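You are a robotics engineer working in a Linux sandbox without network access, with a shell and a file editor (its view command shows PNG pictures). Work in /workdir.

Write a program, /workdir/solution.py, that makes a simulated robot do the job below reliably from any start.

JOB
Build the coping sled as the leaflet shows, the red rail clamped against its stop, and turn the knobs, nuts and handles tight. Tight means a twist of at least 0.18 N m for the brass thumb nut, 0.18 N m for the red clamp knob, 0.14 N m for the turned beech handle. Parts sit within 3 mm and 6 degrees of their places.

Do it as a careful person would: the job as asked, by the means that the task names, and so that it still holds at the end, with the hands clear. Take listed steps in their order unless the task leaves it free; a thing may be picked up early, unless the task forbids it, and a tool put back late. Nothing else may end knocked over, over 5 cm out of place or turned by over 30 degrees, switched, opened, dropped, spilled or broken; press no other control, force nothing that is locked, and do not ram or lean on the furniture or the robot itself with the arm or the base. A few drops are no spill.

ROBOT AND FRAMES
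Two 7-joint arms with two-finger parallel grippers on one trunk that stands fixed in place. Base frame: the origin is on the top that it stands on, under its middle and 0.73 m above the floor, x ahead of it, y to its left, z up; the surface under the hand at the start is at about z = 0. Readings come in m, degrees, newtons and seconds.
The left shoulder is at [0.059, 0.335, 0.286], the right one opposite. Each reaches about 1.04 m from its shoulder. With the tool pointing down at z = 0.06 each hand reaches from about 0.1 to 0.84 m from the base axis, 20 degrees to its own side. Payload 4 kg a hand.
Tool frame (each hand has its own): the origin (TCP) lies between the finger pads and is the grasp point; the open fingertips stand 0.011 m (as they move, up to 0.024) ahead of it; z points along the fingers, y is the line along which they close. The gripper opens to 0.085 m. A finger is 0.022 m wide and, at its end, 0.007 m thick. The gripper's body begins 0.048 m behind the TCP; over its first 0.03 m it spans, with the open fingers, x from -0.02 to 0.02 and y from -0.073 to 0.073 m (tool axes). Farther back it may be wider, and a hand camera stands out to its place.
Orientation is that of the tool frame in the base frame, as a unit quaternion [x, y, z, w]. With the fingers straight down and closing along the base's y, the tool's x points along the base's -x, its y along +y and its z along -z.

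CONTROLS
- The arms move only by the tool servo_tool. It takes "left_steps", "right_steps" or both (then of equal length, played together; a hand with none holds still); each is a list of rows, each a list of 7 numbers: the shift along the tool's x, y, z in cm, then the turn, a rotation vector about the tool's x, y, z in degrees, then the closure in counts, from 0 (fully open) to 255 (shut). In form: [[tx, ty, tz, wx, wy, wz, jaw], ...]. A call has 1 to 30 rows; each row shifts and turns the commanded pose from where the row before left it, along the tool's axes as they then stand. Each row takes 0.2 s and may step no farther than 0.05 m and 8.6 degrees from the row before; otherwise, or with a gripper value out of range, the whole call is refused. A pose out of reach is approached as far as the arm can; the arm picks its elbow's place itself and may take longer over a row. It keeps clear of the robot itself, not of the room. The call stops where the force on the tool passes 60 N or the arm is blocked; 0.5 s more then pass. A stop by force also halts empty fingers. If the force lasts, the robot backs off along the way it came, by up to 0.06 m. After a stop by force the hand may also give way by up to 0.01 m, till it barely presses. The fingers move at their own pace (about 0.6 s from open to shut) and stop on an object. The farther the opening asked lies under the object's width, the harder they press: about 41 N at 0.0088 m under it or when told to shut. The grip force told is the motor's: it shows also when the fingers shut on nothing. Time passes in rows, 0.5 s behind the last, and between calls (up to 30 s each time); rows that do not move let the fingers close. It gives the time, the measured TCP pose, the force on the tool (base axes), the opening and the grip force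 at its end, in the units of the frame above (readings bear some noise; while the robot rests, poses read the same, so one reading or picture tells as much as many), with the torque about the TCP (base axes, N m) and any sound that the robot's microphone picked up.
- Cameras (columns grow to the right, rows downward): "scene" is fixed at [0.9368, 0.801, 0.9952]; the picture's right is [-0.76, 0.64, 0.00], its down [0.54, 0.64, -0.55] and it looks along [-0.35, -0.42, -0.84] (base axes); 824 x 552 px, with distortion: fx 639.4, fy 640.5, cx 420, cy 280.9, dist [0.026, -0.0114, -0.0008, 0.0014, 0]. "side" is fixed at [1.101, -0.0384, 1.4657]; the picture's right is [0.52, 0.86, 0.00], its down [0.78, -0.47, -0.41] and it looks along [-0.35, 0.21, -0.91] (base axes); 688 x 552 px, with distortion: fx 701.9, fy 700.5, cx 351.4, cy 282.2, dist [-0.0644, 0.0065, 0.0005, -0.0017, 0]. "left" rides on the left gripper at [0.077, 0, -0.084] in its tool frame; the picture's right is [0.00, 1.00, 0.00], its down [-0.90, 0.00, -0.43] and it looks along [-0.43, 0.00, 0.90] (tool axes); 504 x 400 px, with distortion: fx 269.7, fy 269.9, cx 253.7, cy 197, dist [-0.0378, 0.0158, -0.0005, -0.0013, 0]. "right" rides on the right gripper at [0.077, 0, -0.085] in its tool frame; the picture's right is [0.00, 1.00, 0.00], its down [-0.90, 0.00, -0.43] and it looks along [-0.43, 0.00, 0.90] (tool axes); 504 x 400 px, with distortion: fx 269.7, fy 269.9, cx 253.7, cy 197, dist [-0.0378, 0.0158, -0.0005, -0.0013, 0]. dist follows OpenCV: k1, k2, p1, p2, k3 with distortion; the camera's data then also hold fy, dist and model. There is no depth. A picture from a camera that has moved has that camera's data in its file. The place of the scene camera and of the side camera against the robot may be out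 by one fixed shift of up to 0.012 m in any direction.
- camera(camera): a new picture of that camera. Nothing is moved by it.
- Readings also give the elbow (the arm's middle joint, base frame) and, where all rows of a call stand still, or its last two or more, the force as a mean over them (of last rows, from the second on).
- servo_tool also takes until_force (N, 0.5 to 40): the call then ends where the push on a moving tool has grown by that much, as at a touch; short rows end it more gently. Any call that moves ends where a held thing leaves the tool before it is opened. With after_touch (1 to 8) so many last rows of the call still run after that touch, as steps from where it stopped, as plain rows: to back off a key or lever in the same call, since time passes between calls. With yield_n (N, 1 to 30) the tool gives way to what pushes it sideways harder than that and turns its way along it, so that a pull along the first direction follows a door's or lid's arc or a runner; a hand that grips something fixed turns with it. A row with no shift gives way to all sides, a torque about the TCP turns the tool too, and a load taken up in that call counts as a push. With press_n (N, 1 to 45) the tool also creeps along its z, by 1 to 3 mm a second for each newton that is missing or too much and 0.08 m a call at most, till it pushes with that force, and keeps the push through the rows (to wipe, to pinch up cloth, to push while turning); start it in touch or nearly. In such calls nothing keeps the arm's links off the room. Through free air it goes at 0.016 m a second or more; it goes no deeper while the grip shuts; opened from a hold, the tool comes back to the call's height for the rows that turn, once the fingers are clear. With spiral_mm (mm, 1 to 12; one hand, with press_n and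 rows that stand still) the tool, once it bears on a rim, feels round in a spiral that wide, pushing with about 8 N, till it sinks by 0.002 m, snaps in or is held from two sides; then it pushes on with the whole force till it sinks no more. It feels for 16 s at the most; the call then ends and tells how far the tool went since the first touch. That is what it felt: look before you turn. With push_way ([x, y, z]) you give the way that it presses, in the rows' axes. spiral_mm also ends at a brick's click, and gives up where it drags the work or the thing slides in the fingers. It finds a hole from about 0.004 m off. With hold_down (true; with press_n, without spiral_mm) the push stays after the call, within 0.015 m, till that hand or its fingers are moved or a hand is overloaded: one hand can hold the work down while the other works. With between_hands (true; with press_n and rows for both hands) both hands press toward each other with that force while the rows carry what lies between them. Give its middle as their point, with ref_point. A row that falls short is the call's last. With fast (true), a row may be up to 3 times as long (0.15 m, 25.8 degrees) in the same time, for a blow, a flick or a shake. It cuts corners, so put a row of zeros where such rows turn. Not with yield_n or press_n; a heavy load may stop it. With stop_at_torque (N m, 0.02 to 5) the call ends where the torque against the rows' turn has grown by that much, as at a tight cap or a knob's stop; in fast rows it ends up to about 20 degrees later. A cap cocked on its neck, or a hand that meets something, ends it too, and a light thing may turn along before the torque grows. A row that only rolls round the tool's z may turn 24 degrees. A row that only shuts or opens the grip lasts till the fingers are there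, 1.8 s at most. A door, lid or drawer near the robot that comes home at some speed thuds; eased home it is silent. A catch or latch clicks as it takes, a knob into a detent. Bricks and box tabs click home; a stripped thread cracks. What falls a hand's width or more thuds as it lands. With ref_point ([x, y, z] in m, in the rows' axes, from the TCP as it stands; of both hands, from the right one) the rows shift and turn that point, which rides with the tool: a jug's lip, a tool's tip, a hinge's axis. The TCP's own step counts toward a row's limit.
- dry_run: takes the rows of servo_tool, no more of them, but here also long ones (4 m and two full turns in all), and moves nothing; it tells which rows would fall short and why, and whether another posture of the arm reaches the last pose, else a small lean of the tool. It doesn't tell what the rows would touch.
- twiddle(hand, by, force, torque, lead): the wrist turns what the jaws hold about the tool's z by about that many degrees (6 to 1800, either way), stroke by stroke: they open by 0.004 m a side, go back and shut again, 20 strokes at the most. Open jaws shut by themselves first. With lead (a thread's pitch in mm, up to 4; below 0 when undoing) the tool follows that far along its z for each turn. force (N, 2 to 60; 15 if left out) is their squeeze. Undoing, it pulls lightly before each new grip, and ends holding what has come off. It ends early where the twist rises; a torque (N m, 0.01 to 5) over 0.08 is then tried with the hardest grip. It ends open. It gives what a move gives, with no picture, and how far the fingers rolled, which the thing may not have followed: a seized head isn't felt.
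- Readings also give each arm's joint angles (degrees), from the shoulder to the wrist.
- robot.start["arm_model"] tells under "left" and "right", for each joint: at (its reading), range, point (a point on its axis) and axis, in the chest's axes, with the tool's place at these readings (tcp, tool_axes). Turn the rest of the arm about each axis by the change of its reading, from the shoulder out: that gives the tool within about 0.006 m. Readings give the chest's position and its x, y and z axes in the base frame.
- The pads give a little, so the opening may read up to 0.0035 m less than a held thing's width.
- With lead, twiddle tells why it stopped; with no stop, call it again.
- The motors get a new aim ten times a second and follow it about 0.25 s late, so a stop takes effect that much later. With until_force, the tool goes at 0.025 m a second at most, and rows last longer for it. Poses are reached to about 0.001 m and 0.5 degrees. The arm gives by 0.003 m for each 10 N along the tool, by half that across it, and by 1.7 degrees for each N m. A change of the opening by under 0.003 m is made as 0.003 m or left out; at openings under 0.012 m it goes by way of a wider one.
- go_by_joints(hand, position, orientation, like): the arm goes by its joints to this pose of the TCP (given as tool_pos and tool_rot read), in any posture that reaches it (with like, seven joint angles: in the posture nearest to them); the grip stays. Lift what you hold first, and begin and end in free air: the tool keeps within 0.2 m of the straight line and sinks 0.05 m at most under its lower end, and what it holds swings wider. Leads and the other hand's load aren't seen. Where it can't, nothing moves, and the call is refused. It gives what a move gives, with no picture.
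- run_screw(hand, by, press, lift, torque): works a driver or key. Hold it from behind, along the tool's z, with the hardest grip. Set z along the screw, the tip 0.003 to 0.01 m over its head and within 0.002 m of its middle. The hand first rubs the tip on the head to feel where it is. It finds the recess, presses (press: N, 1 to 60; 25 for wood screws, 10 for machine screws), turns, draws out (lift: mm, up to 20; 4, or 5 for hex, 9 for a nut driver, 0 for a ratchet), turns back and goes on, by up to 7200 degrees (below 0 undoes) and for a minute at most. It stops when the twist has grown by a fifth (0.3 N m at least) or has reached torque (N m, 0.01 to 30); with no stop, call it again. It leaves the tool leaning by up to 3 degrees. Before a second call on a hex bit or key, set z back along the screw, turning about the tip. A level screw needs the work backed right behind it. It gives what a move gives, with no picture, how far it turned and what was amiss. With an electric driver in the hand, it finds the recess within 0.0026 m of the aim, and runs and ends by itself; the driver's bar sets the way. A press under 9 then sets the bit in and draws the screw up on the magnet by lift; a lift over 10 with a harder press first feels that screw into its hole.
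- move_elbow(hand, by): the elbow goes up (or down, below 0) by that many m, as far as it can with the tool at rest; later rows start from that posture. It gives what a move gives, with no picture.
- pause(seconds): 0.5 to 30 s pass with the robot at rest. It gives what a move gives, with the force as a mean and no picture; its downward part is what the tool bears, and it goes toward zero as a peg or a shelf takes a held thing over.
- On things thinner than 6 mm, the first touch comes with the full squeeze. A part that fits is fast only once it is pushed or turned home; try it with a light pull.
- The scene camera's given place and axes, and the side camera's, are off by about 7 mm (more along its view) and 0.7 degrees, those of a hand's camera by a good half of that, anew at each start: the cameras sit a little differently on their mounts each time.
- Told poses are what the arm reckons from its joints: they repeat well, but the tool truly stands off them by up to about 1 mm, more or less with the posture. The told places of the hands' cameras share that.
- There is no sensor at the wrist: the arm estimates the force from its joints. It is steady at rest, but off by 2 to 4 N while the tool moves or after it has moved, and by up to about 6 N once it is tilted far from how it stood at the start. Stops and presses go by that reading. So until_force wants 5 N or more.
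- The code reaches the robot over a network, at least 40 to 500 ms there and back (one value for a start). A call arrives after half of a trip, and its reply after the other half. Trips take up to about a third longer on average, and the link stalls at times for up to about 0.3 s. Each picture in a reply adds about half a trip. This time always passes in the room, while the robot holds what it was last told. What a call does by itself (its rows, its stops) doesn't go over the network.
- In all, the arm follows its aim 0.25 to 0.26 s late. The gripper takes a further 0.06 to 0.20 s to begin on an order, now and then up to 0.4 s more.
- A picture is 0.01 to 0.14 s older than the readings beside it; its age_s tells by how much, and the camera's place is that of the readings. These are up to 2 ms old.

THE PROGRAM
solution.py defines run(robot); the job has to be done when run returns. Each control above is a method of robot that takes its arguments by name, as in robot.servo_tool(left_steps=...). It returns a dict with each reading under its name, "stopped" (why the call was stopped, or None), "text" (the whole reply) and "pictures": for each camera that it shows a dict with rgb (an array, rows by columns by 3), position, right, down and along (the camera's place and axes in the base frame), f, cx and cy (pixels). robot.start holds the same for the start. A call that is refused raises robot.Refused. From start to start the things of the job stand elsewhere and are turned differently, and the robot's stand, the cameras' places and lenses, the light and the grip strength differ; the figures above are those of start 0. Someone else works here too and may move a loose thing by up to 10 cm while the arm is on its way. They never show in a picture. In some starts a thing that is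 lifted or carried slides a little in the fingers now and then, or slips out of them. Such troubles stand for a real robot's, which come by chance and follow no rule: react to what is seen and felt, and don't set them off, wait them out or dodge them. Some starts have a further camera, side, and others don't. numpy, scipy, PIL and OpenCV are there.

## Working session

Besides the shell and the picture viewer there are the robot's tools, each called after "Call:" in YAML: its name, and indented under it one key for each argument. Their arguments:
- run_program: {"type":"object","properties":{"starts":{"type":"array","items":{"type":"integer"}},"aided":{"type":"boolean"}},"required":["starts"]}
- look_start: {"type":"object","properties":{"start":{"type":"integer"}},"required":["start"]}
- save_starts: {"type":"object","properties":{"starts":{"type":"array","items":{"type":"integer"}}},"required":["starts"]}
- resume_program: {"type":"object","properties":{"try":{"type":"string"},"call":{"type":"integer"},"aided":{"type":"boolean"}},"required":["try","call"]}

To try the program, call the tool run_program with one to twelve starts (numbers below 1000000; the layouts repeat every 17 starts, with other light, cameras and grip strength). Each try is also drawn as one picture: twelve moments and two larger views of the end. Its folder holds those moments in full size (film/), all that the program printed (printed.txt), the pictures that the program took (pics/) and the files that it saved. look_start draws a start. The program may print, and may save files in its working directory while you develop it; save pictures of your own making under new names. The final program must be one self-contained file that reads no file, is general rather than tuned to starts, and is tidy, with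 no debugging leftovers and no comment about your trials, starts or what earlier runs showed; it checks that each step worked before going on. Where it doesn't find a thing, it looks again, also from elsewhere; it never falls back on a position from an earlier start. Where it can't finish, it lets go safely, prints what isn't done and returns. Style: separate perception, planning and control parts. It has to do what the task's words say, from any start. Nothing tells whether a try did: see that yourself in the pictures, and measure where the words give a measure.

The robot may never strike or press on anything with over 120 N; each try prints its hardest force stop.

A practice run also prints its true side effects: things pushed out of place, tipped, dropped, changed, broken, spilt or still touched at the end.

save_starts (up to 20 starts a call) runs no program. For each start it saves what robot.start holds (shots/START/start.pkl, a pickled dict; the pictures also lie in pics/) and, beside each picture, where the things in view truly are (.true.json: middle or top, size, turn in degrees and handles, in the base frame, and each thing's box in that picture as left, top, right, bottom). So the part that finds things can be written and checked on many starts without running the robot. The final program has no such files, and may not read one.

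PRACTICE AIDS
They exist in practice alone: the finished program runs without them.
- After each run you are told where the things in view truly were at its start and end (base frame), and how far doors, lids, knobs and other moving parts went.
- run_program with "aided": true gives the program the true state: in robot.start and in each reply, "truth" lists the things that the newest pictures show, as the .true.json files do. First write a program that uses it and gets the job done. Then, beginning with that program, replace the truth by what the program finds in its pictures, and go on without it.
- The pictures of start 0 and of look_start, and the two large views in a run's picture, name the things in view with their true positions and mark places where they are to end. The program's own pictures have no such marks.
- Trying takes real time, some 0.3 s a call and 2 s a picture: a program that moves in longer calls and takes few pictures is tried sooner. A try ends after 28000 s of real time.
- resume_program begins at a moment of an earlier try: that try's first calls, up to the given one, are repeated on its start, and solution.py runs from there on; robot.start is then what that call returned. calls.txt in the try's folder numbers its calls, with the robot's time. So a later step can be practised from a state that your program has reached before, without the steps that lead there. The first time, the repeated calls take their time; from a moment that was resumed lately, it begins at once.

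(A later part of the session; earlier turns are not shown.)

```bash
cd /workdir && cat src/22_fit.py src/24_search.py
```

```text
def near(pose, degrees, shift, axes=np.eye(3), pivot=None):
    """A prior that keeps a fit near a pose, with the spreads of its turns about and its shifts along the axes."""
    spreads = np.r_[np.broadcast_to(np.radians(degrees), 3), np.broadcast_to(shift, 3)]
    rows = np.kron(np.eye(2), axes.T) * 2 / spreads[:, None]
    if pivot is not None:
        rows[3:, :3] = np.cross(pivot - pose.t, rows[3:, 3:])
    return lambda fitted: (rows, rows @ pose.step_from(fitted))


def levelled(pose):
    """The nearest pose that stands level on the bench."""
    return Pose(swing(pose.axis, UP) @ pose.R, pose.t * (1, 1, 0))


def on_bench(pose, degrees=90.0, shift=1.0):
    """The prior of a board that may have slid so far."""
    return near(levelled(pose), (0.02, 0.02, degrees), (shift, shift, 0.00005))


def resting(part):
    """The prior of a part that may have been nudged where it lies."""
    return near(part.pose, (2, 2, 6) if part.pose.tilt < 1 else 5, (0.004, 0.004, 0.0003))


def placed(part):
    """The prior of a part that has been let go of in its place."""
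    return near(part.pose, (2, 2, 10), 0.003)


def fit(thing, views, others=(), prior=None, reaches=(5, 3, 2, 2, 1.5)):
    """Moves a thing until its outline lies on the edges in the views. The prior gives (rows, misses) for a pose."""
    for reach in reaches:
        normal, right = np.diag([30.0] * 3 + [3e4] * 3), np.zeros(6)
        for view in views:
            edges = find_edges(thing, view, others, reach)
            rows, weights = edges.rows(thing.pose.t), edges.weights(0.7 * reach)
            normal += rows.T @ (rows * weights[:, None])
            right += rows.T @ (edges.offsets * weights)
        if prior:
            rows, misses = prior(thing.pose)
            normal += rows.T @ rows
            right += rows.T @ misses
        thing = thing.at(thing.pose.nudged(np.linalg.solve(normal, right)))
    return thing


def judge(thing, views, others):
    """Sets the thing's score (the share of its outline that shows, less for a wrong colour); gives the evidence."""
    matched = expected = 0.0
    colours = []
    core = thing.pose(thing.shape.core)
    for view in views:
        edges = find_edges(thing, view, others, 2)
        matched += edges.matches(1.15)
        expected += edges.expected.sum()
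        rows, columns, shown = view.cells(view.project(core))
        shown &= ~hidden(core, view.pose.t, others)
        colours += list(view.colour(thing.kind.colour)[rows, columns][shown] / 255)
    colour = (np.sum(colours) + 0.5) / (len(colours) + 3)
    enough = 0.05 if thing.kind.colour == "metal" else 0.4
    thing.score = matched / (expected + 5) * (0.4 + 0.6 * min(colour / enough, 1))
    return (thing.score - 0.3) * expected


def camera_rows(edges, view):
    """How the offsets answer to a turn and a shift of the camera along its own axes."""
    return -edges.rows(view.pose.t) @ np.kron(np.eye(2), view.told.R)


def mount_prior(mount):
    return near(Pose(), 0.8, 0.008)(mount.error)


def align_with_fingers(views):
    """A first measure of where one hand's camera sits, from where its own fingers show."""
    mount, fingers = views[0].mount, [view.fingers for view in views]

    def agreement(shift):
        mount.error = Pose(t=shift)
        return sum(find_edges(thing, view, [], 3).matches(2.8) for thing, view in zip(fingers[:3], views))

    steps = np.arange(-8, 9, 2) * MM
    mount.error = Pose(t=max(itertools.product(steps, steps, (-0.005, 0, 0.005)), key=agreement))
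    for reach in (4, 3, 2, 2, 1.5, 1.5):
        rows, misses = mount_prior(mount)
        normal, right = rows.T @ rows, rows.T @ misses
        for thing, view in zip(fingers, views):
            edges = find_edges(thing, view, [], reach)
            rows, weights = camera_rows(edges, view), edges.weights(0.7 * reach) / len(views)
            normal += rows.T @ (rows * weights[:, None])
            right += rows.T @ (edges.offsets * weights)
        mount.error = mount.error.nudged(np.linalg.solve(normal, right))


def colour_cast(views):
    """A camera's colour cast, from the bare bench, the mats and the base, which fill most of its pictures."""
    seen = np.vstack([view.tints[~view.blind][::173, :2] for view in views])
    middles = np.array([COLOURS[name][0][:2] for name in GROUND_COLOURS])

    def likelihood(cast):
        misses = ((seen[:, None] - middles - cast) ** 2).sum(-1)
        return np.log(0.02 + np.exp(-misses / 0.045 ** 2) @ (1, 0.6, 0.2)).sum()

    cast = np.array(max(itertools.product(np.arange(-0.24, 0.25, 0.03), repeat=2), key=likelihood))
    for radius in (0.07, 0.05, 0.04):
        misses = np.vstack([seen - middle - cast for middle in middles[:2]])
        cast += np.median(misses[np.linalg.norm(misses, axis=1) < radius], axis=0)
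    return tuple(cast)


def adjust(views, priors, scenery, reaches, mounts=()):
    """Fits each view's slack, the poses of the things that have priors, and the given mounts, all together."""
    block = {id(item): np.arange(6 * k, 6 * k + 6) for k, item in enumerate([*mounts, *views, *priors])}

    def add(items, rows, misses, weights=1.0):
        index = np.concatenate([block[id(item)] for item in items])
        normal[np.ix_(index, index)] += (rows.T * weights) @ rows
        right[index] += (rows.T * weights) @ misses

    for reach in reaches:
        normal, right = np.zeros((6 * len(block),) * 2), np.zeros(6 * len(block))
        for mount in mounts:
            add([mount], *mount_prior(mount))
        for thing, prior in priors.items():
            add([thing], *prior(thing.pose))
        for view in views:
            add([view], *near(Pose(), 0.07, 0.0006)(view.slack))
            movers = [view.mount, view] if mounts else [view]
            if mounts:
                edges = find_edges(view.fingers, view, [], reach)
                add([view.mount], camera_rows(edges, view), edges.offsets, 0.3 * edges.weights(0.6 * reach))
            for thing in priors:
                if view.inside(view.project(thing.pose(thing.shape.core)), 0).any():
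                    edges = find_edges(thing, view, [other for other in scenery if other is not thing], reach)
                    rows = np.hstack([camera_rows(edges, view)] * len(movers) + [edges.rows(thing.pose.t)])
                    add([*movers, thing], rows, edges.offsets, edges.weights(0.6 * reach))
        step = np.linalg.solve(normal, right)
        for mount in mounts:
            mount.error = mount.error.nudged(step[block[id(mount)]])
        for view in views:
            view.slack = view.slack.nudged(step[block[id(view)]])
        for thing in priors:
            thing.pose = thing.pose.nudged(step[block[id(thing)]])


def shown_share(thing, view, others):
    """How much of a thing's body a view shows."""
    core = thing.pose(thing.shape.core)
    return (view.cells(view.project(core))[2] & ~hidden(core, view.pose.t, others)).mean()


def fit_in_hand(load, view):
    """A held part's pose in the tool's frame. It is taken to sit as before unless the view shows that it slid."""
    tool, before = view.tool, load.at(view.tool @ load.pose)
    pads = tool(UP * (fingertip(view.width) - 0.007))
    firm = fit(before, [view], (), near(before.pose, (0.3, 2, 0.5), np.array([0.6, 0.3, 0.4]) * MM, tool.R, pads))
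    candidates = [firm]
    for slid in (0, 0.003, 0.007):
        start = before.at(before.pose.shifted(-slid * UP))
        sliding = near(start.pose, (0.5, 6, 1), np.array([2, 0.4, 0]) * MM + 0.004 * np.abs(tool.R[2]), tool.R, pads)
        candidates.append(fit(start, [view], (), sliding, (8, 6, 4, 3, 2, 2, 1.5)))
    for thing in candidates:
        judge(thing, [view], ())
    best = max(candidates, key=lambda thing: thing.score + 0.08 * (thing is firm))
    return best.at(tool.inverse() @ best.pose)


def best_views(views, thing, count):
    """The views that show a thing largest and most fully."""
    points = thing.pose(thing.shape.core)
    merit = [view.cells(view.project(points))[2].mean() ** 2 / np.linalg.norm(view.pose.t - thing.pose.t)
             for view in views]
    return [views[k] for k in np.argsort(merit)[::-1][:count] if merit[k] > 0.25 * max(merit) > 0]


def rough_scores(kind, poses, views, blur, rng):
    """How well each of many poses agrees with edges and colour in the views."""
    core = kind.shape.core.astype(np.float32)
    edge_sum, edge_count, colour_sum, colour_count = np.zeros((4, len(poses.t)))
    for view in views:
        camera = view.pose
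        turned = (camera.R.T @ poses.R).transpose(0, 2, 1).astype(np.float32)
        origin = camera.local(poses.t)[:, None].astype(np.float32)
        points, tangents, weight = kind.shape.sample(100, rng).outline(-(turned @ origin[:, 0, :, None])[..., 0])
        points, tangents = points @ turned + origin, tangents @ turned
        run = tangents[..., :2] * points[..., 2:] - points[..., :2] * tangents[..., 2:]
        direction = np.rint(np.arctan2(run[..., 1], run[..., 0]) * (EDGE_DIRECTIONS / np.pi)).astype(np.int32)
        rows, columns, shown = view.cells(view.pixels(points))
        distance = view.edge_distances[direction % EDGE_DIRECTIONS, rows, columns] / np.float32(4 * blur)
        edge_sum += (weight * shown / (1 + distance ** 2)).sum(1)
        edge_count += (weight * (0.3 + 0.7 * shown)).sum(1)
        rows, columns, shown = view.cells(view.pixels(core @ turned + origin))
        colour_sum += (view.colour(kind.colour)[rows, columns] * shown).sum(1) / 255
        colour_count += shown.sum(1)
    colour_weight = 0.2 if kind.colour == "metal" else 0.25 * blur
    return edge_sum / (edge_count + 5) + colour_weight * colour_sum / (colour_count + 5)


def evolve(poses, score, spreads, blurs, rng, families=12, children=14):
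    """The best few poses, best first, after the best of a crowd have bred for some generations."""
    for generation, blur in enumerate(blurs):
        scores = score(poses, blur)
        if generation == 0:
            best = np.argsort(-scores)[:families]
        else:
            best = scores.reshape(families, children).argmax(1) + np.arange(families) * children
        parents = poses[best[np.argsort(-scores[best])]]
        steps = rng.normal(size=(families, children, 6)) * blur @ spreads
        steps[:, 0] = 0
        poses = parents[np.repeat(np.arange(families), children)].nudged(steps.reshape(-1, 6))
    return [parents[k] for k in range(families)]


def resting_poses(kind, spot, ground, count, rng):
    """Random poses in which a thing might rest near a spot."""
    if kind.form == "round":
        tilt = rng.choice([0, 180, 90, kind.lying, -1], count, p=[0.2, 0.1, 0.2, 0.25, 0.25])
        tilt = np.where(tilt < 0, np.degrees(np.arccos(rng.uniform(-1, 1, count))), tilt)
        spin = np.where(np.isin(tilt, (90, kind.lying)), 30, rng.uniform(0, 360, count))
    elif kind.form == "block":
        tilt = rng.choice([0, 90, -1], count, p=[0.6, 0.1, 0.3])
        spin = np.where(tilt == 90, 0, rng.uniform(0, 360, count))
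        tilt = np.where(tilt < 0, rng.uniform(0, 25, count), tilt)
    else:
        tilt = spin = np.zeros(count)
    rotations = Rotation.from_euler("ZYZ", np.c_[rng.uniform(0, 360, count), tilt, spin], degrees=True).as_matrix()
    shifts = np.c_[spot[:2] + rng.normal(0, 0.002 + 0.12 * kind.shape.radius, (count, 2)), np.zeros(count)]
    if kind.form != "board":
        under = ground.height(shifts + rng.normal(0, 0.003, (count, 3)))
        shifts -= (rotations @ kind.shape.solids[0].centre) * (1, 1, 0)
        shifts[:, 2] = under - (kind.shape.corners @ rotations[:, 2].T).min(0)
        shifts[:, 2] += (rng.random(count) < 0.3) * rng.uniform(0, 0.012, count)
        shifts[:, 2] -= ~np.isin(tilt, (0, 90, 180)) * rng.random(count) * under.clip(0, 0.009)
    return Pose(rotations, shifts)


def same_pose(kind, a, b, shift, degrees):
    axis = 2 if kind.form == "round" else 1
    apart = angle_between(a.R[:, axis], b.R[:, axis])
    if kind.either_way_up:
        apart = min(apart, 180 - apart)
    return np.linalg.norm(a.t - b.t) < shift and apart < degrees


def neighbours(thing, things):
    return [other for other in things if other is not thing and
            np.linalg.norm(other.pose.t - thing.pose.t) < other.shape.radius + thing.shape.radius + 0.06]


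def find_near(name, spot, views, known, ground, rng, effort=1):
    """The best fitting pose of a kind of thing near a spot: a crowd of poses evolves, and its best are fitted."""
    kind = KINDS[name]
    guess = Thing(name, kind.shape, Pose(t=spot))
    views, others, size = best_views(views, guess, 5), neighbours(guess, known), kind.shape.radius
    if len(views) < 2:
        return guess
    free = np.array([0, 0, 1, 1, 1, 0] if kind.form == "board" else [0.6, 0.6, 1, 1, 1, 0.7])
    crowd = evolve(resting_poses(kind, spot, ground, 900 * effort, rng),
                   lambda poses, blur: rough_scores(kind, poses, views, blur, rng),
                   np.diag(free * 0.0005 * np.repeat([1 / size, 1], 3)),
                   (8, 8, 5, 4, 3, 2, 2, 1.5) if size > 0.055 else (4, 3, 3, 2, 2, 1.5, 1.5), rng, 12 * effort)
    starts = []
    for pose in crowd:
        if len(starts) < 2 + effort and not any(same_pose(kind, pose, other, 0.004, 20) for other in starts):
            starts.append(pose)
    if kind.form == "board":
        starts += [starts[0].turned(UP, yaw) for yaw in (90, 180, 270)]
    found = [fit(guess.at(pose), views, others, on_bench(pose) if kind.form == "board" else None,
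                 (8, 5, 3, 2, 1.5) if size > 0.055 else (3, 2, 2, 1.5)) for pose in starts]
    best = max(found, key=lambda thing: judge(thing, views, others))
    if kind.form == "round" and not kind.either_way_up:
        centre = kind.shape.solids[0].centre * (name != "handle")
        flipped = fit(best.at(best.pose @ Pose(turn(EAST, 180), 2 * centre)), views, others, None, (3, 2, 2, 1.5))
        best = max((best, flipped), key=lambda thing: judge(thing, views, others))
    if kind.either_way_up and best.pose.tilt > 90:
        best.pose = best.pose.turned(NORTH, 180)
    return best


def find_level(guess, shifts, degrees, views, others, rng):
    """A board by its outline alone, anywhere within so far (along x and y) and so many degrees of a guess."""
    steps = rng.uniform(-1, 1, (6000, 6)) * (0, 0, np.radians(degrees), *shifts, 0)
    crowd = evolve(guess.pose.nudged(steps), lambda poses, blur: rough_scores(guess.kind, poses, views, blur, rng),
                   np.diag([0, 0, 0.004, 0.0015, 0.0015, 0]), (6, 5, 4, 4, 3, 3, 2, 2, 1.5), rng, 30, 20)
    found = [fit(guess.at(pose), views, others, on_bench(pose)) for pose in [guess.pose] + crowd[:5]]
    return max(found, key=lambda thing: judge(thing, views, others))


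def likely_spots(name, views, known, ground, area, by_colour):
    """Places in the area where the views agree on the thing's colour, or on edges, that no known thing explains."""
    kind = KINDS[name]
    step = 0.006 if kind.form == "board" else 0.003
    grid = np.stack(np.meshgrid(np.arange(*area[0], step), np.arange(*area[1], step), [0.0], indexing="ij"), -1)[:, :, 0]
    extent = np.ptp(kind.shape.solids[0].corners, axis=0)
    heights = {0.008} if kind.form == "board" else {min(extent) / 2, kind.height / 2 + kind.shape.solids[0].centre[2]}
    if name in ("washer", "visor", "pillar"):
        heights.add(kind.height + 0.008 * (name != "pillar"))
    floor = ground.height(grid)
    points = grid + (floor + np.array(sorted(heights))[:, None, None])[..., None] * UP
    total, seen = np.zeros((2,) + points.shape[:-1])
    for view in views:
        explained = np.zeros(view.size, bool)
        for thing in known:
            plate = thing.kind.form == "board" and thing.name != "leaflet" and kind.form != "board"
            explained |= view.silhouette(thing.pose, thing.shape.solids[int(plate):], 2)
        signs = view.colour(kind.colour) / 255 if by_colour else view.edge_distances.min(0) < 14
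        rows, columns, shown = view.cells(view.project(points))
        weight = (shown & ~explained[rows, columns]) * 0.08 / ((points - view.pose.t) ** 2).sum(-1)
        total += weight * signs[rows, columns]
        seen += weight
    blur = 0.28 * np.sqrt(extent[0] * extent[1]) / step
    merit = np.max([cv2.GaussianBlur(share, (0, 0), blur) for share in total / (seen + 0.7)], axis=0)
    peaks = np.argwhere((merit == ndimage.maximum_filter(merit, 7)) & (merit > 0.03))
    return [grid[cell] + UP * (floor[cell] + 0.012) for cell in sorted(map(tuple, peaks), key=lambda c: -merit[c])]


def promising(name, spots, views, ground, rng):
    """The spots in the order of a quick trial of poses at each."""
    kind = KINDS[name]

    def trial(spot):
        close = best_views(views, Thing(name, kind.shape, Pose(t=spot)), 4)
        return rough_scores(kind, resting_poses(kind, spot, ground, 400, rng), close, 2.5, rng).max()

    return sorted(spots, key=trial, reverse=True)


def overlaps(thing, other):
    """Whether two finds claim the same space."""
    return any((b.distance(a.pose(a.shape.core)) < 0).mean() > 0.25 for a, b in ((thing, other), (other, thing)))


def find_all(name, wanted, views, known, ground, area, rng, thorough):
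    """Up to so many things of one kind in the area, besides the known ones. Only a thorough search gives weak finds."""
    kind, found = KINDS[name], []
    spots = likely_spots(name, views, known, ground, area, True)[:12 if thorough else wanted + 3]
    if thorough:
        spots += likely_spots(name, views, known, ground, area, False)[:30]
        spots = promising(name, spots, views, ground, rng)[:wanted + 5]
    for spot in spots:
        clear = [thing for thing in found if thing.score > kind.clear_score]
        if len(clear) >= wanted:
            break
        if any(thing.distance(spot[None])[0] < 0.004 for thing in clear):
            continue
        thing = find_near(name, spot, views, known, ground, rng, 2 if thorough else 1)
        if thing.score > kind.clear_score - 0.15 * thorough and not any(overlaps(thing, other) for other in known):
            if all(thing.score > other.score for other in found if overlaps(thing, other)):
                found = [other for other in found if not overlaps(thing, other)] + [thing]
    return sorted(found, key=lambda thing: -thing.score)[:wanted]


def find_boards(views, area, rng):
    """The base and the two mats, each at the likeliest of the places that have its colour."""
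    boards, bench = [], Relief([])
    for name in ("base", "pin mat", "block mat"):
        found = [find_near(name, spot, views, boards, bench, rng)
                 for spot in likely_spots(name, views, boards, bench, area, True)[:3]]
        found = [thing for thing in found if thing.score > 0.2 and not any(overlaps(thing, b) for b in boards)]
        boards += sorted(found, key=lambda thing: -thing.score)[:1]
    return boards
```

```bash
cd /workdir && cat src/26_scene.py src/30_routes.py src/32_grips.py
```

```text
BENCH_AREA = ((0.30, 0.78), (-0.37, 0.80))
BEYOND = Thing("the rest of the bench", Shape().add_block((100, 850), (-600, -380), (0, 60))
               .add_block((100, 400), (-600, -560), (0, 280)), Pose())


SEEN = 0.36  # a thing that scores less where it should be is not there


class Scene:
    """What is known of the things on the bench."""

    def __init__(self):
        self.things = []
        self.rng = np.random.default_rng(0)

    def named(self, *names):
        return [thing for thing in self.things if thing.name in names]

    def besides(self, thing):
        return [other for other in self.things if other is not thing]

    @property
    def base(self):
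        return self.named("base")[0]

    @property
    def boards(self):
        return self.named("base", "pin mat", "block mat")

    @property
    def loose(self):
        return [thing for thing in self.things if thing.kind.form != "board" and not thing.place]

    @property
    def open_places(self):
        return [place for place in LEAFLET if all(thing.place is not place for thing in self.things)]

    @property
    def unsecured(self):
        """The parts that are built in but that nothing holds yet."""
        clamped = all(bar.place for bar in self.named("bar"))
        return [part for part in self.named("backer", "rail") if part.place and not clamped]

    def on_base(self, thing):
        return self.base.pose.inverse() @ thing.pose

    def part_at(self, place):
        """A part that lies in this place, or sits on its thread, and isn't yet taken as built in."""
        parts = [(part, self.on_base(part)) for part in self.loose if part.name == place.name]
        return next((part for part, pose in parts if place.seats(pose) or place.threads(pose)), None)

    def missing(self, load=None):
        held = [load.name] if load else []
        counts = {name: kind.count - len(self.named(name)) - held.count(name) for name, kind in KINDS.items()}
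        return {name: count for name, count in counts.items() if count > 0}

    def relief(self, without=None):
        return Relief(self.besides(without) + [BEYOND])

    def ground(self):
        """What a loose thing may lie on."""
        return Relief(self.boards + [t for t in self.things if t.place and t.kind.form == "block"], True)

    def learn(self, views):
        """Calibrates the cameras on the first views of the bench and finds everything in them.
        Tells whether the base and the mats were there."""
        mounts = list({id(view.mount): view.mount for view in views}.values())
        for mount in mounts:
            own = [view for view in views if view.mount is mount]
            align_with_fingers(own[:6])
            mount.cast = colour_cast(own)
        for reaches in ((6, 5, 4, 3, 2), (3, 2)):
            self.things = find_boards(views, BENCH_AREA, self.rng)
            adjust(views, {board: on_bench(board.pose) for board in self.things}, self.things, reaches, mounts)
        if len(self.boards) < 3:
            return False
        behind = Thing("leaflet", KINDS["leaflet"].shape, Pose(t=(BENCH_AREA[0][0] + 0.05, 0.15, 0)))
        self.things.append(find_level(behind, (0.1, 0.35), 25, views, self.things, self.rng))
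        self.search(views, BENCH_AREA)
        priors = {board: on_bench(board.pose) for board in self.boards}
        adjust(views, priors | {part: near(part.pose, 10, 0.02) for part in self.loose}, self.things, (2, 1.5), mounts)
        self.settle(self.loose)
        return True

    def search(self, views, area, load=None):
        """Looks in the views for the parts that are missing: first for plain cases, then thoroughly."""
        for thorough in (False, True):
            for name, count in self.missing(load).items():
                if KINDS[name].form != "board":
                    known = self.things + [view.load for view in views if view.load]
                    self.things += find_all(name, count, views, known, self.ground(), area, self.rng, thorough)

    def settle(self, parts):
        """Sets parts that were seen to stand all but upright, on the ground or on a thread, exactly so."""
        ground = self.ground()
        for part in parts:
            upright = UP * np.sign(part.pose.axis[2])
            if angle_between(part.pose.axis, upright) < (4 if part.kind.form == "round" and part.name != "peg" else 1.5):
                part.pose = Pose(swing(part.pose.axis, upright) @ part.pose.R, part.pose.t)
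                above = part.corners[:, 2].min() - ground.height(part.pose.t)
                if abs(above) < 0.0015:
                    part.pose = part.pose.shifted(-above * UP)
        for place in self.open_places[:1]:
            part = self.part_at(place)
            if place.pitch and part in parts:
                part.pose = self.base.pose @ place.upright(self.on_base(part), part.pose.t[2])

    def carry_along(self):
        for thing in self.things:
            if thing.on_base:
                thing.pose = self.base.pose @ thing.on_base

    def follow_base(self, views, reach):
        """Finds the base close to where it was or, failing that, anywhere within reach."""
        def trial(pose):
            base.pose = pose
            self.carry_along()
            judge(base, views, self.besides(base))
            return base.score

        base = self.base
        close = fit(base, views, self.besides(base), on_bench(base.pose, 2, 0.004), (9, 6, 4, 3, 2)).pose
        score = trial(close)
        if score < 0.55 and trial(find_level(base, (reach, reach), 30, views, [], self.rng).pose) < score + 0.1:
            trial(close)

    def watch(self, view, part=None, prior=resting):
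        """Follows the base and one part in a new view, and finds where the arm truly stood for it.
        Tells whether both show where they are now thought to be."""
        base = self.base
        base_shows = shown_share(base, view, []) > 0.2
        if base_shows:
            self.follow_base([view], 0.04)
        priors = {board: on_bench(board.pose, 0.1, 0.0003) for board in self.boards}
        priors[base] = on_bench(base.pose, 1, 0.002)
        if part:
            priors[part], part.on_base = prior(part), None
            part.pose = fit(part, [view], neighbours(part, self.things), priors[part], (7, 5, 3)).pose
        adjust([view], priors, self.things, (3, 2, 2, 1.5))
        self.carry_along()
        if part:
            judge(part, [view], neighbours(part, self.things))
        return (not base_shows or base.score > SEEN) and (not part or part.score > SEEN)

    def seen_again(self, part, views, least=2):
        """A part fitted anew to the views that show it well, if there are enough of them."""
        others = neighbours(part, self.things)
        showing = [view for view in best_views(views, part, 5) if shown_share(part, view, others) > 0.5]
        if len(showing) < least:
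            return None
        seen = fit(part, showing, others, near(part.pose, 10, 0.01))
        judge(seen, showing, others)
        return seen

    def out_of_place(self, parts, views, least=2):
        """Those of the built-in parts that the views show to have left their places."""
        sights = [(part, self.seen_again(part, views, least)) for part in parts]
        return [part for part, seen in sights
                if seen and (seen.score < SEEN - 0.1 or not part.place.seats(self.on_base(seen)))]

    def seek_on_stud(self, place, views):
        """Looks for a missing part at its place, at any height on the way down."""
        kind, seat = KINDS[place.name], self.base.pose @ place.pose
        trials = []
        for height, yaw in itertools.product(np.arange(0, place.travel + 1, 4), (0, 20, 40) if kind.lobes == 6 else [0]):
            guess = Thing(place.name, kind.shape, seat.turned(UP, yaw).shifted(height * MM * UP))
            self.things.append(guess)
            trials.append(self.seen_again(guess, views))
            self.things.pop()
        found = [part for part in trials if part and part.score > SEEN + 0.08 and
                 not any(overlaps(part, other) for other in self.loose)]
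        self.things += sorted(found, key=lambda part: -part.score)[:1]

    def follow_boards(self, views):
        """Follows the base in new views, and finds where the arm truly stood for each."""
        showing = [view for view in views if shown_share(self.base, view, []) > 0.2]
        if showing:
            self.follow_base(showing, 0.12)
        priors = {board: on_bench(board.pose, 0.2, 0.0005) for board in self.boards}
        adjust(views, priors | {self.base: on_bench(self.base.pose, 1, 0.002)}, self.things, (3, 2, 1.5))
        self.carry_along()

    def review(self, views, area, load=None):
        """Checks all that new views show, and looks in the area for whatever is no longer where it was."""
        self.follow_boards(views)
        for part in self.out_of_place(self.unsecured, views):
            part.place = part.on_base = None
        for part in self.loose:
            seen = self.seen_again(part, views)
            if seen and seen.score < part.kind.clear_score - 0.05:
                self.things.remove(part)
            elif seen:
                part.pose, part.score, part.on_base = seen.pose, seen.score, None
        for place in self.open_places[:1]:
            if place.name in self.missing(load):
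                self.seek_on_stud(place, views)
        self.search(views, area, load)
        self.settle([part for part in self.loose if not part.on_base])


# ======================================================================================================================
# Planning
# ======================================================================================================================

SHOULDERS = {"left": np.array([0.06, 0.33, 0.286]), "right": np.array([0.06, -0.33, 0.286])}
UPPER_ARM, FOREARM, WRIST = 0.4208, 0.3143, 0.3095
ROLL_LIMIT = 155  # degrees that the last joint may be planned to turn either way
ROW_SHIFT, ROW_TURN = 0.045, 8.3  # the longest step of a row
CARRY_HEIGHT = 0.095  # over every part that stands on a mat


class Posture:
    """How an arm stands, elbow up, for a tool pose or an array of them."""

    def __init__(self, hand, tool):
        self.shoulder, self.tool, self.wrist = SHOULDERS[hand], tool, tool.t - WRIST * tool.axis
        self.reach = np.linalg.norm(self.wrist - self.shoulder, axis=-1)
        along = unit(self.wrist - self.shoulder)
        side = unit(np.cross(UP, along))
        cosine = ((UPPER_ARM ** 2 + self.reach ** 2 - FOREARM ** 2) / (2 * UPPER_ARM * self.reach)).clip(-1, 1)[..., None]
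        self.elbow = self.shoulder + UPPER_ARM * (cosine * along + np.sqrt(1 - cosine ** 2) * np.cross(along, side))
        forearm = unit(self.wrist - self.elbow)
        hinge = unit(np.cross(forearm, tool.axis))
        self.twist = signed_angle(side, hinge, forearm)
        self.bend = angle_between(forearm, tool.axis)
        self.roll = signed_angle(hinge, tool.R[..., 1] * -1, tool.axis)

    def strain(self, roll=None):
        """0 for an easy posture, 1 at the limit of reach or of a joint."""
        roll = self.roll if roll is None else roll
        return np.max([(self.reach - 0.67) / 0.053, (0.34 - self.reach) / 0.08, (25 - self.bend) / 13,
                       (self.bend - 97) / 15, (np.abs(self.twist) - 70) / 50,
                       (np.abs(roll) - ROLL_LIMIT + 40) / 40], axis=0).clip(0)

    def lift(self, relief):
        """How far the arm's links have to rise to clear the things."""
        joints = (self.tool.t - 0.25 * self.tool.axis, self.wrist, self.elbow, self.shoulder)
        points = np.concatenate([np.linspace(a, b, 8, axis=-2) for a, b in zip(joints, joints[1:])], axis=-2)
        return (relief.ball_height(points, 7) - points[..., 2]).max(-1)


def sweep(start, end, full_turns=0, shift=ROW_SHIFT):
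    """Poses a row apart along a straight line, the tool's axis swinging the shortest way while it rolls."""
    tipped = swing(start.axis, end.axis)
    tip = Rotation.from_matrix(tipped).as_rotvec()
    roll = np.radians(heading((tipped @ start.R).T @ end.R[:, 0]) + 360 * full_turns)
    rows = max(np.linalg.norm(end.t - start.t) / shift, np.degrees(np.hypot(np.linalg.norm(tip), roll)) / ROW_TURN)
    shares = np.linspace(0, 1, int(rows) + 2)[1:, None]
    return Pose(Rotation.from_rotvec(shares * tip).as_matrix() @ start.R @
                Rotation.from_rotvec(shares * roll * UP).as_matrix(), start.t + shares * (end.t - start.t))


def path_strain(hand, path, roll):
    posture = Posture(hand, path)
    return posture.strain(np.unwrap(np.r_[roll, posture.roll], period=360)[1:]).max()


def route(hand, start, end, roll):
    """The easiest way between two tool poses for an arm whose last joint stands at roll: straight, or by way of an
    upright pose."""
    middle = (start.t + end.t) / 2
    upright = pointing_down(middle, heading(middle - SHOULDERS[hand]))
    paths = [sweep(start, end, turns) for turns in (0, -1, 1)]
    paths += [stacked([sweep(start, upright, first), sweep(upright, end, second)])
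              for first, second in itertools.product((0, -1, 1), repeat=2)]
    return min(paths, key=lambda path: max(path_strain(hand, path, roll), 0.8) + 0.005 * len(path.t))


def clear_heights(hand, path, relief, load):
    """How high the TCP has to be at each pose for the hand, the arm and the load to pass over everything."""
    points = np.vstack([group[::3] for group, _ in hand_points(0.06)] + ([load.pose(load.shape.skin)] if load else []))
    points = points @ path.R.swapaxes(-1, -2) + path.t[:, None]
    lift = np.max([relief.lift(points, 25, 0.012), CARRY_HEIGHT - points[..., 2].min(-1),
                   Posture(hand, path).lift(relief)], axis=0)
    return path.t[:, 2] + lift


def raised(pose, height):
    """The pose, lifted to this height if it is lower."""
    return pose.shifted(np.maximum(height - pose.t[..., 2], 0)[..., None] * UP)


def flight(hand, start, end, roll, relief, load):
    """Poses from over the start to over the end, as low as is clear of everything."""
    start, end = raised(start, 0.11), raised(end, 0.11)
    path = stacked([start, route(hand, start, end, roll)])
    return raised(path, ndimage.maximum_filter1d(clear_heights(hand, path, relief, load), 3))


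MOST_TILT, MOST_SLOPE = 63, 24  # degrees: of the fingers from upright, of the line between them from level
MOST_CROSSING = 0.65  # how far a hand may go from its shoulder toward the other arm's side
TAKE_ROOM = ((0.008, 4, 0.0), (0.005, 2, 0.3), (0.003, 1, 0.9))  # gap beside each pad, margin round it (mm), cost
LEAVE_ROOM = ((0.004, 4, 0.0), (0.003, 2, 0.3), (0.002, 1, 0.9))


@dataclass
class Goal:
    """Where a part may be set down: any of these poses, each at its cost."""
    poses: Pose
    drop: float = 0.0
    costs: np.ndarray = 0.0
    place: Place = None  # none for a rest on the way
    base: Pose = None  # where the sled's base stood when the poses were worked out

    @property
    def screwed(self):
        return bool(self.place and self.place.pitch)


@dataclass
class Move:
    """One taking and setting down of a part."""
    cost: float
    hand: str
    part: Thing
    start: Pose  # the part's pose
    grip: Pose  # the tool's pose in the part's frame
    width: float
    take_gap: float
    goal: Goal
    end: Pose
    leave_gap: float
    drop: float


def alike(kind, pose):
    """The poses in which a part fills the same space as in this one."""
    if kind.lobes == 24 and 5 < pose.tilt < 175:
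        pose = pose.turned(UP, signed_angle(pose.R[:, 0], np.cross(UP, pose.axis), pose.axis))
    ends = [pose, pose.turned(EAST, 180)] if kind.either_way_up else [pose]
    return stacked([end.turned(UP, 360 * k / kind.lobes) for end in ends for k in range(kind.lobes)])


def width_across(kind, across):
    return round(np.ptp(kind.shape.corners[:, across]), 4)


@functools.lru_cache(None)
def grips(name, across, lean):
    """Ways to pinch a part across one of its axes with the fingers leaning so far: its width there, and the tool's
    poses in the part's frame with their costs."""
    frame, width = swing(NORTH, np.eye(3)[across]), width_across(KINDS[name], across)
    corners = KINDS[name].shape.corners @ frame
    sides = [corners[side * corners[:, 1] > width / 2 - 0.0004] for side in (-1, 1)]
    left, _, low = np.max([side.min(0) for side in sides], axis=0)
    right, _, high = np.min([side.max(0) for side in sides], axis=0)
    face = np.array(list(itertools.product(np.linspace(left, right, int((right - left) / 0.003) + 1), [0],
                                           np.linspace(low, high, 12))))
    step, count = (0.006, min(int(right / 0.006), 9)) if right > 0.015 else (0.0025, 5)
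    tips = np.array(list(itertools.product(step * np.arange(-count, count + 1), [0],
                                           np.arange(max(low - 0.009, high - 0.03), high + 0.008, 0.00125))))
    R = turn(NORTH, lean) @ turn(EAST, 180)
    sideways, _, ahead = np.moveaxis((face - tips[:, None]) @ R, -1, 0)
    covered = (np.min([PAD[0] / 2 - np.abs(sideways), -ahead, ahead + PAD[2]], axis=0) / 0.002).clip(0, 1) + 1e-9
    hold = covered.mean(1) * (high - low) * max((right - left) / PAD[0], 1)
    ideal = min(high - low, 0.014)
    aside, depth, middle = ((covered * value).sum(1) / covered.sum(1) for value in (sideways, -ahead, face[:, 0]))
    costs = 1.5 * (1 - hold / ideal).clip(0) + 20 * np.abs(aside) + 8 * depth + 150 * middle ** 2
    firm = hold > max(0.35 * ideal, 0.002)
    places = (tips[firm] - fingertip(width) * R[:, 2]) @ frame.T
    return width, Pose(np.tile(frame @ R, (len(places), 1, 1)), places), costs[firm]


def needed_lift(relief, tools, width, margin):
    """For tool poses that differ by small shifts: how far each has to rise for the hand to clear the things."""
    lift = np.full(len(tools.t), -1.0)
    low, high = tools.t.min(0), tools.t.max(0)
    spread = 30 * int(np.ceil(((high - low)[:2].max() / 2 / MM + 10) / 30))
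    for points, more in hand_points(round(width, 4)):
        points, gap = points @ tools.R[0].T, (1 + more) * MM
        points = points[relief.height(points + (low + high) / 2, spread) + gap > points[:, 2] + low[2]]
        if len(points):
            lift = np.maximum(lift, relief.lift(tools.t[:, None] + points, margin + more, gap))
    return lift


def arm_costs(hand, tools, relief, tilt_weight, roll_room=0):
    """What it costs an arm to stand at each tool pose and to hover over it; infinite where it can't."""
    low, high = Posture(hand, tools), Posture(hand, raised(tools, 0.15))
    strain = np.max([low.strain(), high.strain(), low.strain(np.abs(low.roll) + roll_room)], axis=0)
    tilt, slope = 180 - tools.tilt, np.abs(90 - angle_between(tools.R[..., 1], UP))
    costs = strain ** 2 + tilt_weight * (tilt / 45) ** 2 + (slope / 25) ** 2 + np.abs(low.roll) / 1500
    own_side = np.all([(spot[..., 1] - SHOULDERS[hand][1]) * np.sign(-SHOULDERS[hand][1]) < MOST_CROSSING
                       for spot in (tools.t, low.wrist)], axis=0)
    possible = own_side & (strain < 1) & (tilt < MOST_TILT) & (slope < MOST_SLOPE) & (low.lift(relief) < 0)
    return np.where(possible, costs, np.inf)


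def best_ends(poses, pose_costs, tools, costs, width, reliefs, rooms, drop):
    """For each grip (a tool pose in the part's frame, with its cost so far): the cheapest of the part's poses in
    which the hand has room, as its cost, its index, the gap to open by and the height to let go at."""
    best = np.full((4, len(costs)), np.inf)
    shut_relief, open_relief = reliefs
    for index in np.argsort(pose_costs):
        for gap, margin, room_cost in rooms:
            cost = costs + pose_costs[index] + room_cost
            tried = np.flatnonzero((cost < best[0]) & (cost < best[0].min() + 1.2))
            if len(tried) and width + 2 * gap <= FULL_OPENING + 0.001:
                placed = poses[index] @ tools[tried]
                lift = np.maximum(needed_lift(shut_relief, placed, width, margin),
                                  needed_lift(open_relief, placed, width + 2 * gap, margin)).clip(0)
                cost = np.where(lift <= drop, cost[tried] + 60 * lift, np.inf)
                better = cost < best[0, tried]
                best[:, tried[better]] = np.array(np.broadcast_arrays(cost, index, gap, lift))[:, better]
    return best


def best_move(thing, goal, around, with_it, limit=np.inf):
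    """The cheapest way under the limit to take a part and set it at a goal, given the relief without and with it."""
    kind, starts, options = thing.kind, alike(thing.kind, thing.pose), []
    axes = [across for across in range(kind.lobes == 24, 3) if width_across(kind, across) < FULL_OPENING - 0.006]
    for across, lean in itertools.product(axes, [0] if goal.screwed else range(-180, 180, 15)):
        width, tools, costs = grips(thing.name, across, lean)
        costs = costs + 1.5 * (across == 2)
        if goal.screwed:
            on_axis = (np.hypot(*tools.t[:, :2].T) < 1e-6) & (across == 1)
            tools, costs = tools[on_axis], costs[on_axis]
        for hand in SHOULDERS if len(costs) else ():
            typical = tools[costs.argmin()]
            taking = arm_costs(hand, starts @ typical, with_it, 0.6)
            setting = arm_costs(hand, goal.poses @ typical, around, 1.0, 100 * goal.screwed) + goal.costs
            options.append((costs.min() + taking.min() + setting.min(), hand, width, tools, costs, taking, setting))
    found = None
    for least, hand, width, tools, costs, taking, setting in sorted(options, key=lambda option: option[0]):
        if least >= limit:
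            break
        take = best_ends(starts, taking, tools, costs, width, (around, with_it), TAKE_ROOM, 0)
        leave = best_ends(goal.poses, setting, tools, take[0], width, (around, around), LEAVE_ROOM, goal.drop)
        for k in np.argsort(leave[0])[:20]:
            if leave[0, k] < limit:
                start, end = starts[int(take[1, k])], goal.poses[int(leave[1, k])]
                if np.isfinite(arm_costs(hand, stacked([start, end]) @ tools[k], around, 0)).all():
                    limit = leave[0, k]
                    found = Move(limit, hand, thing, start, tools[k], width, take[2, k], goal, end, *leave[2:, k])
    return found
```

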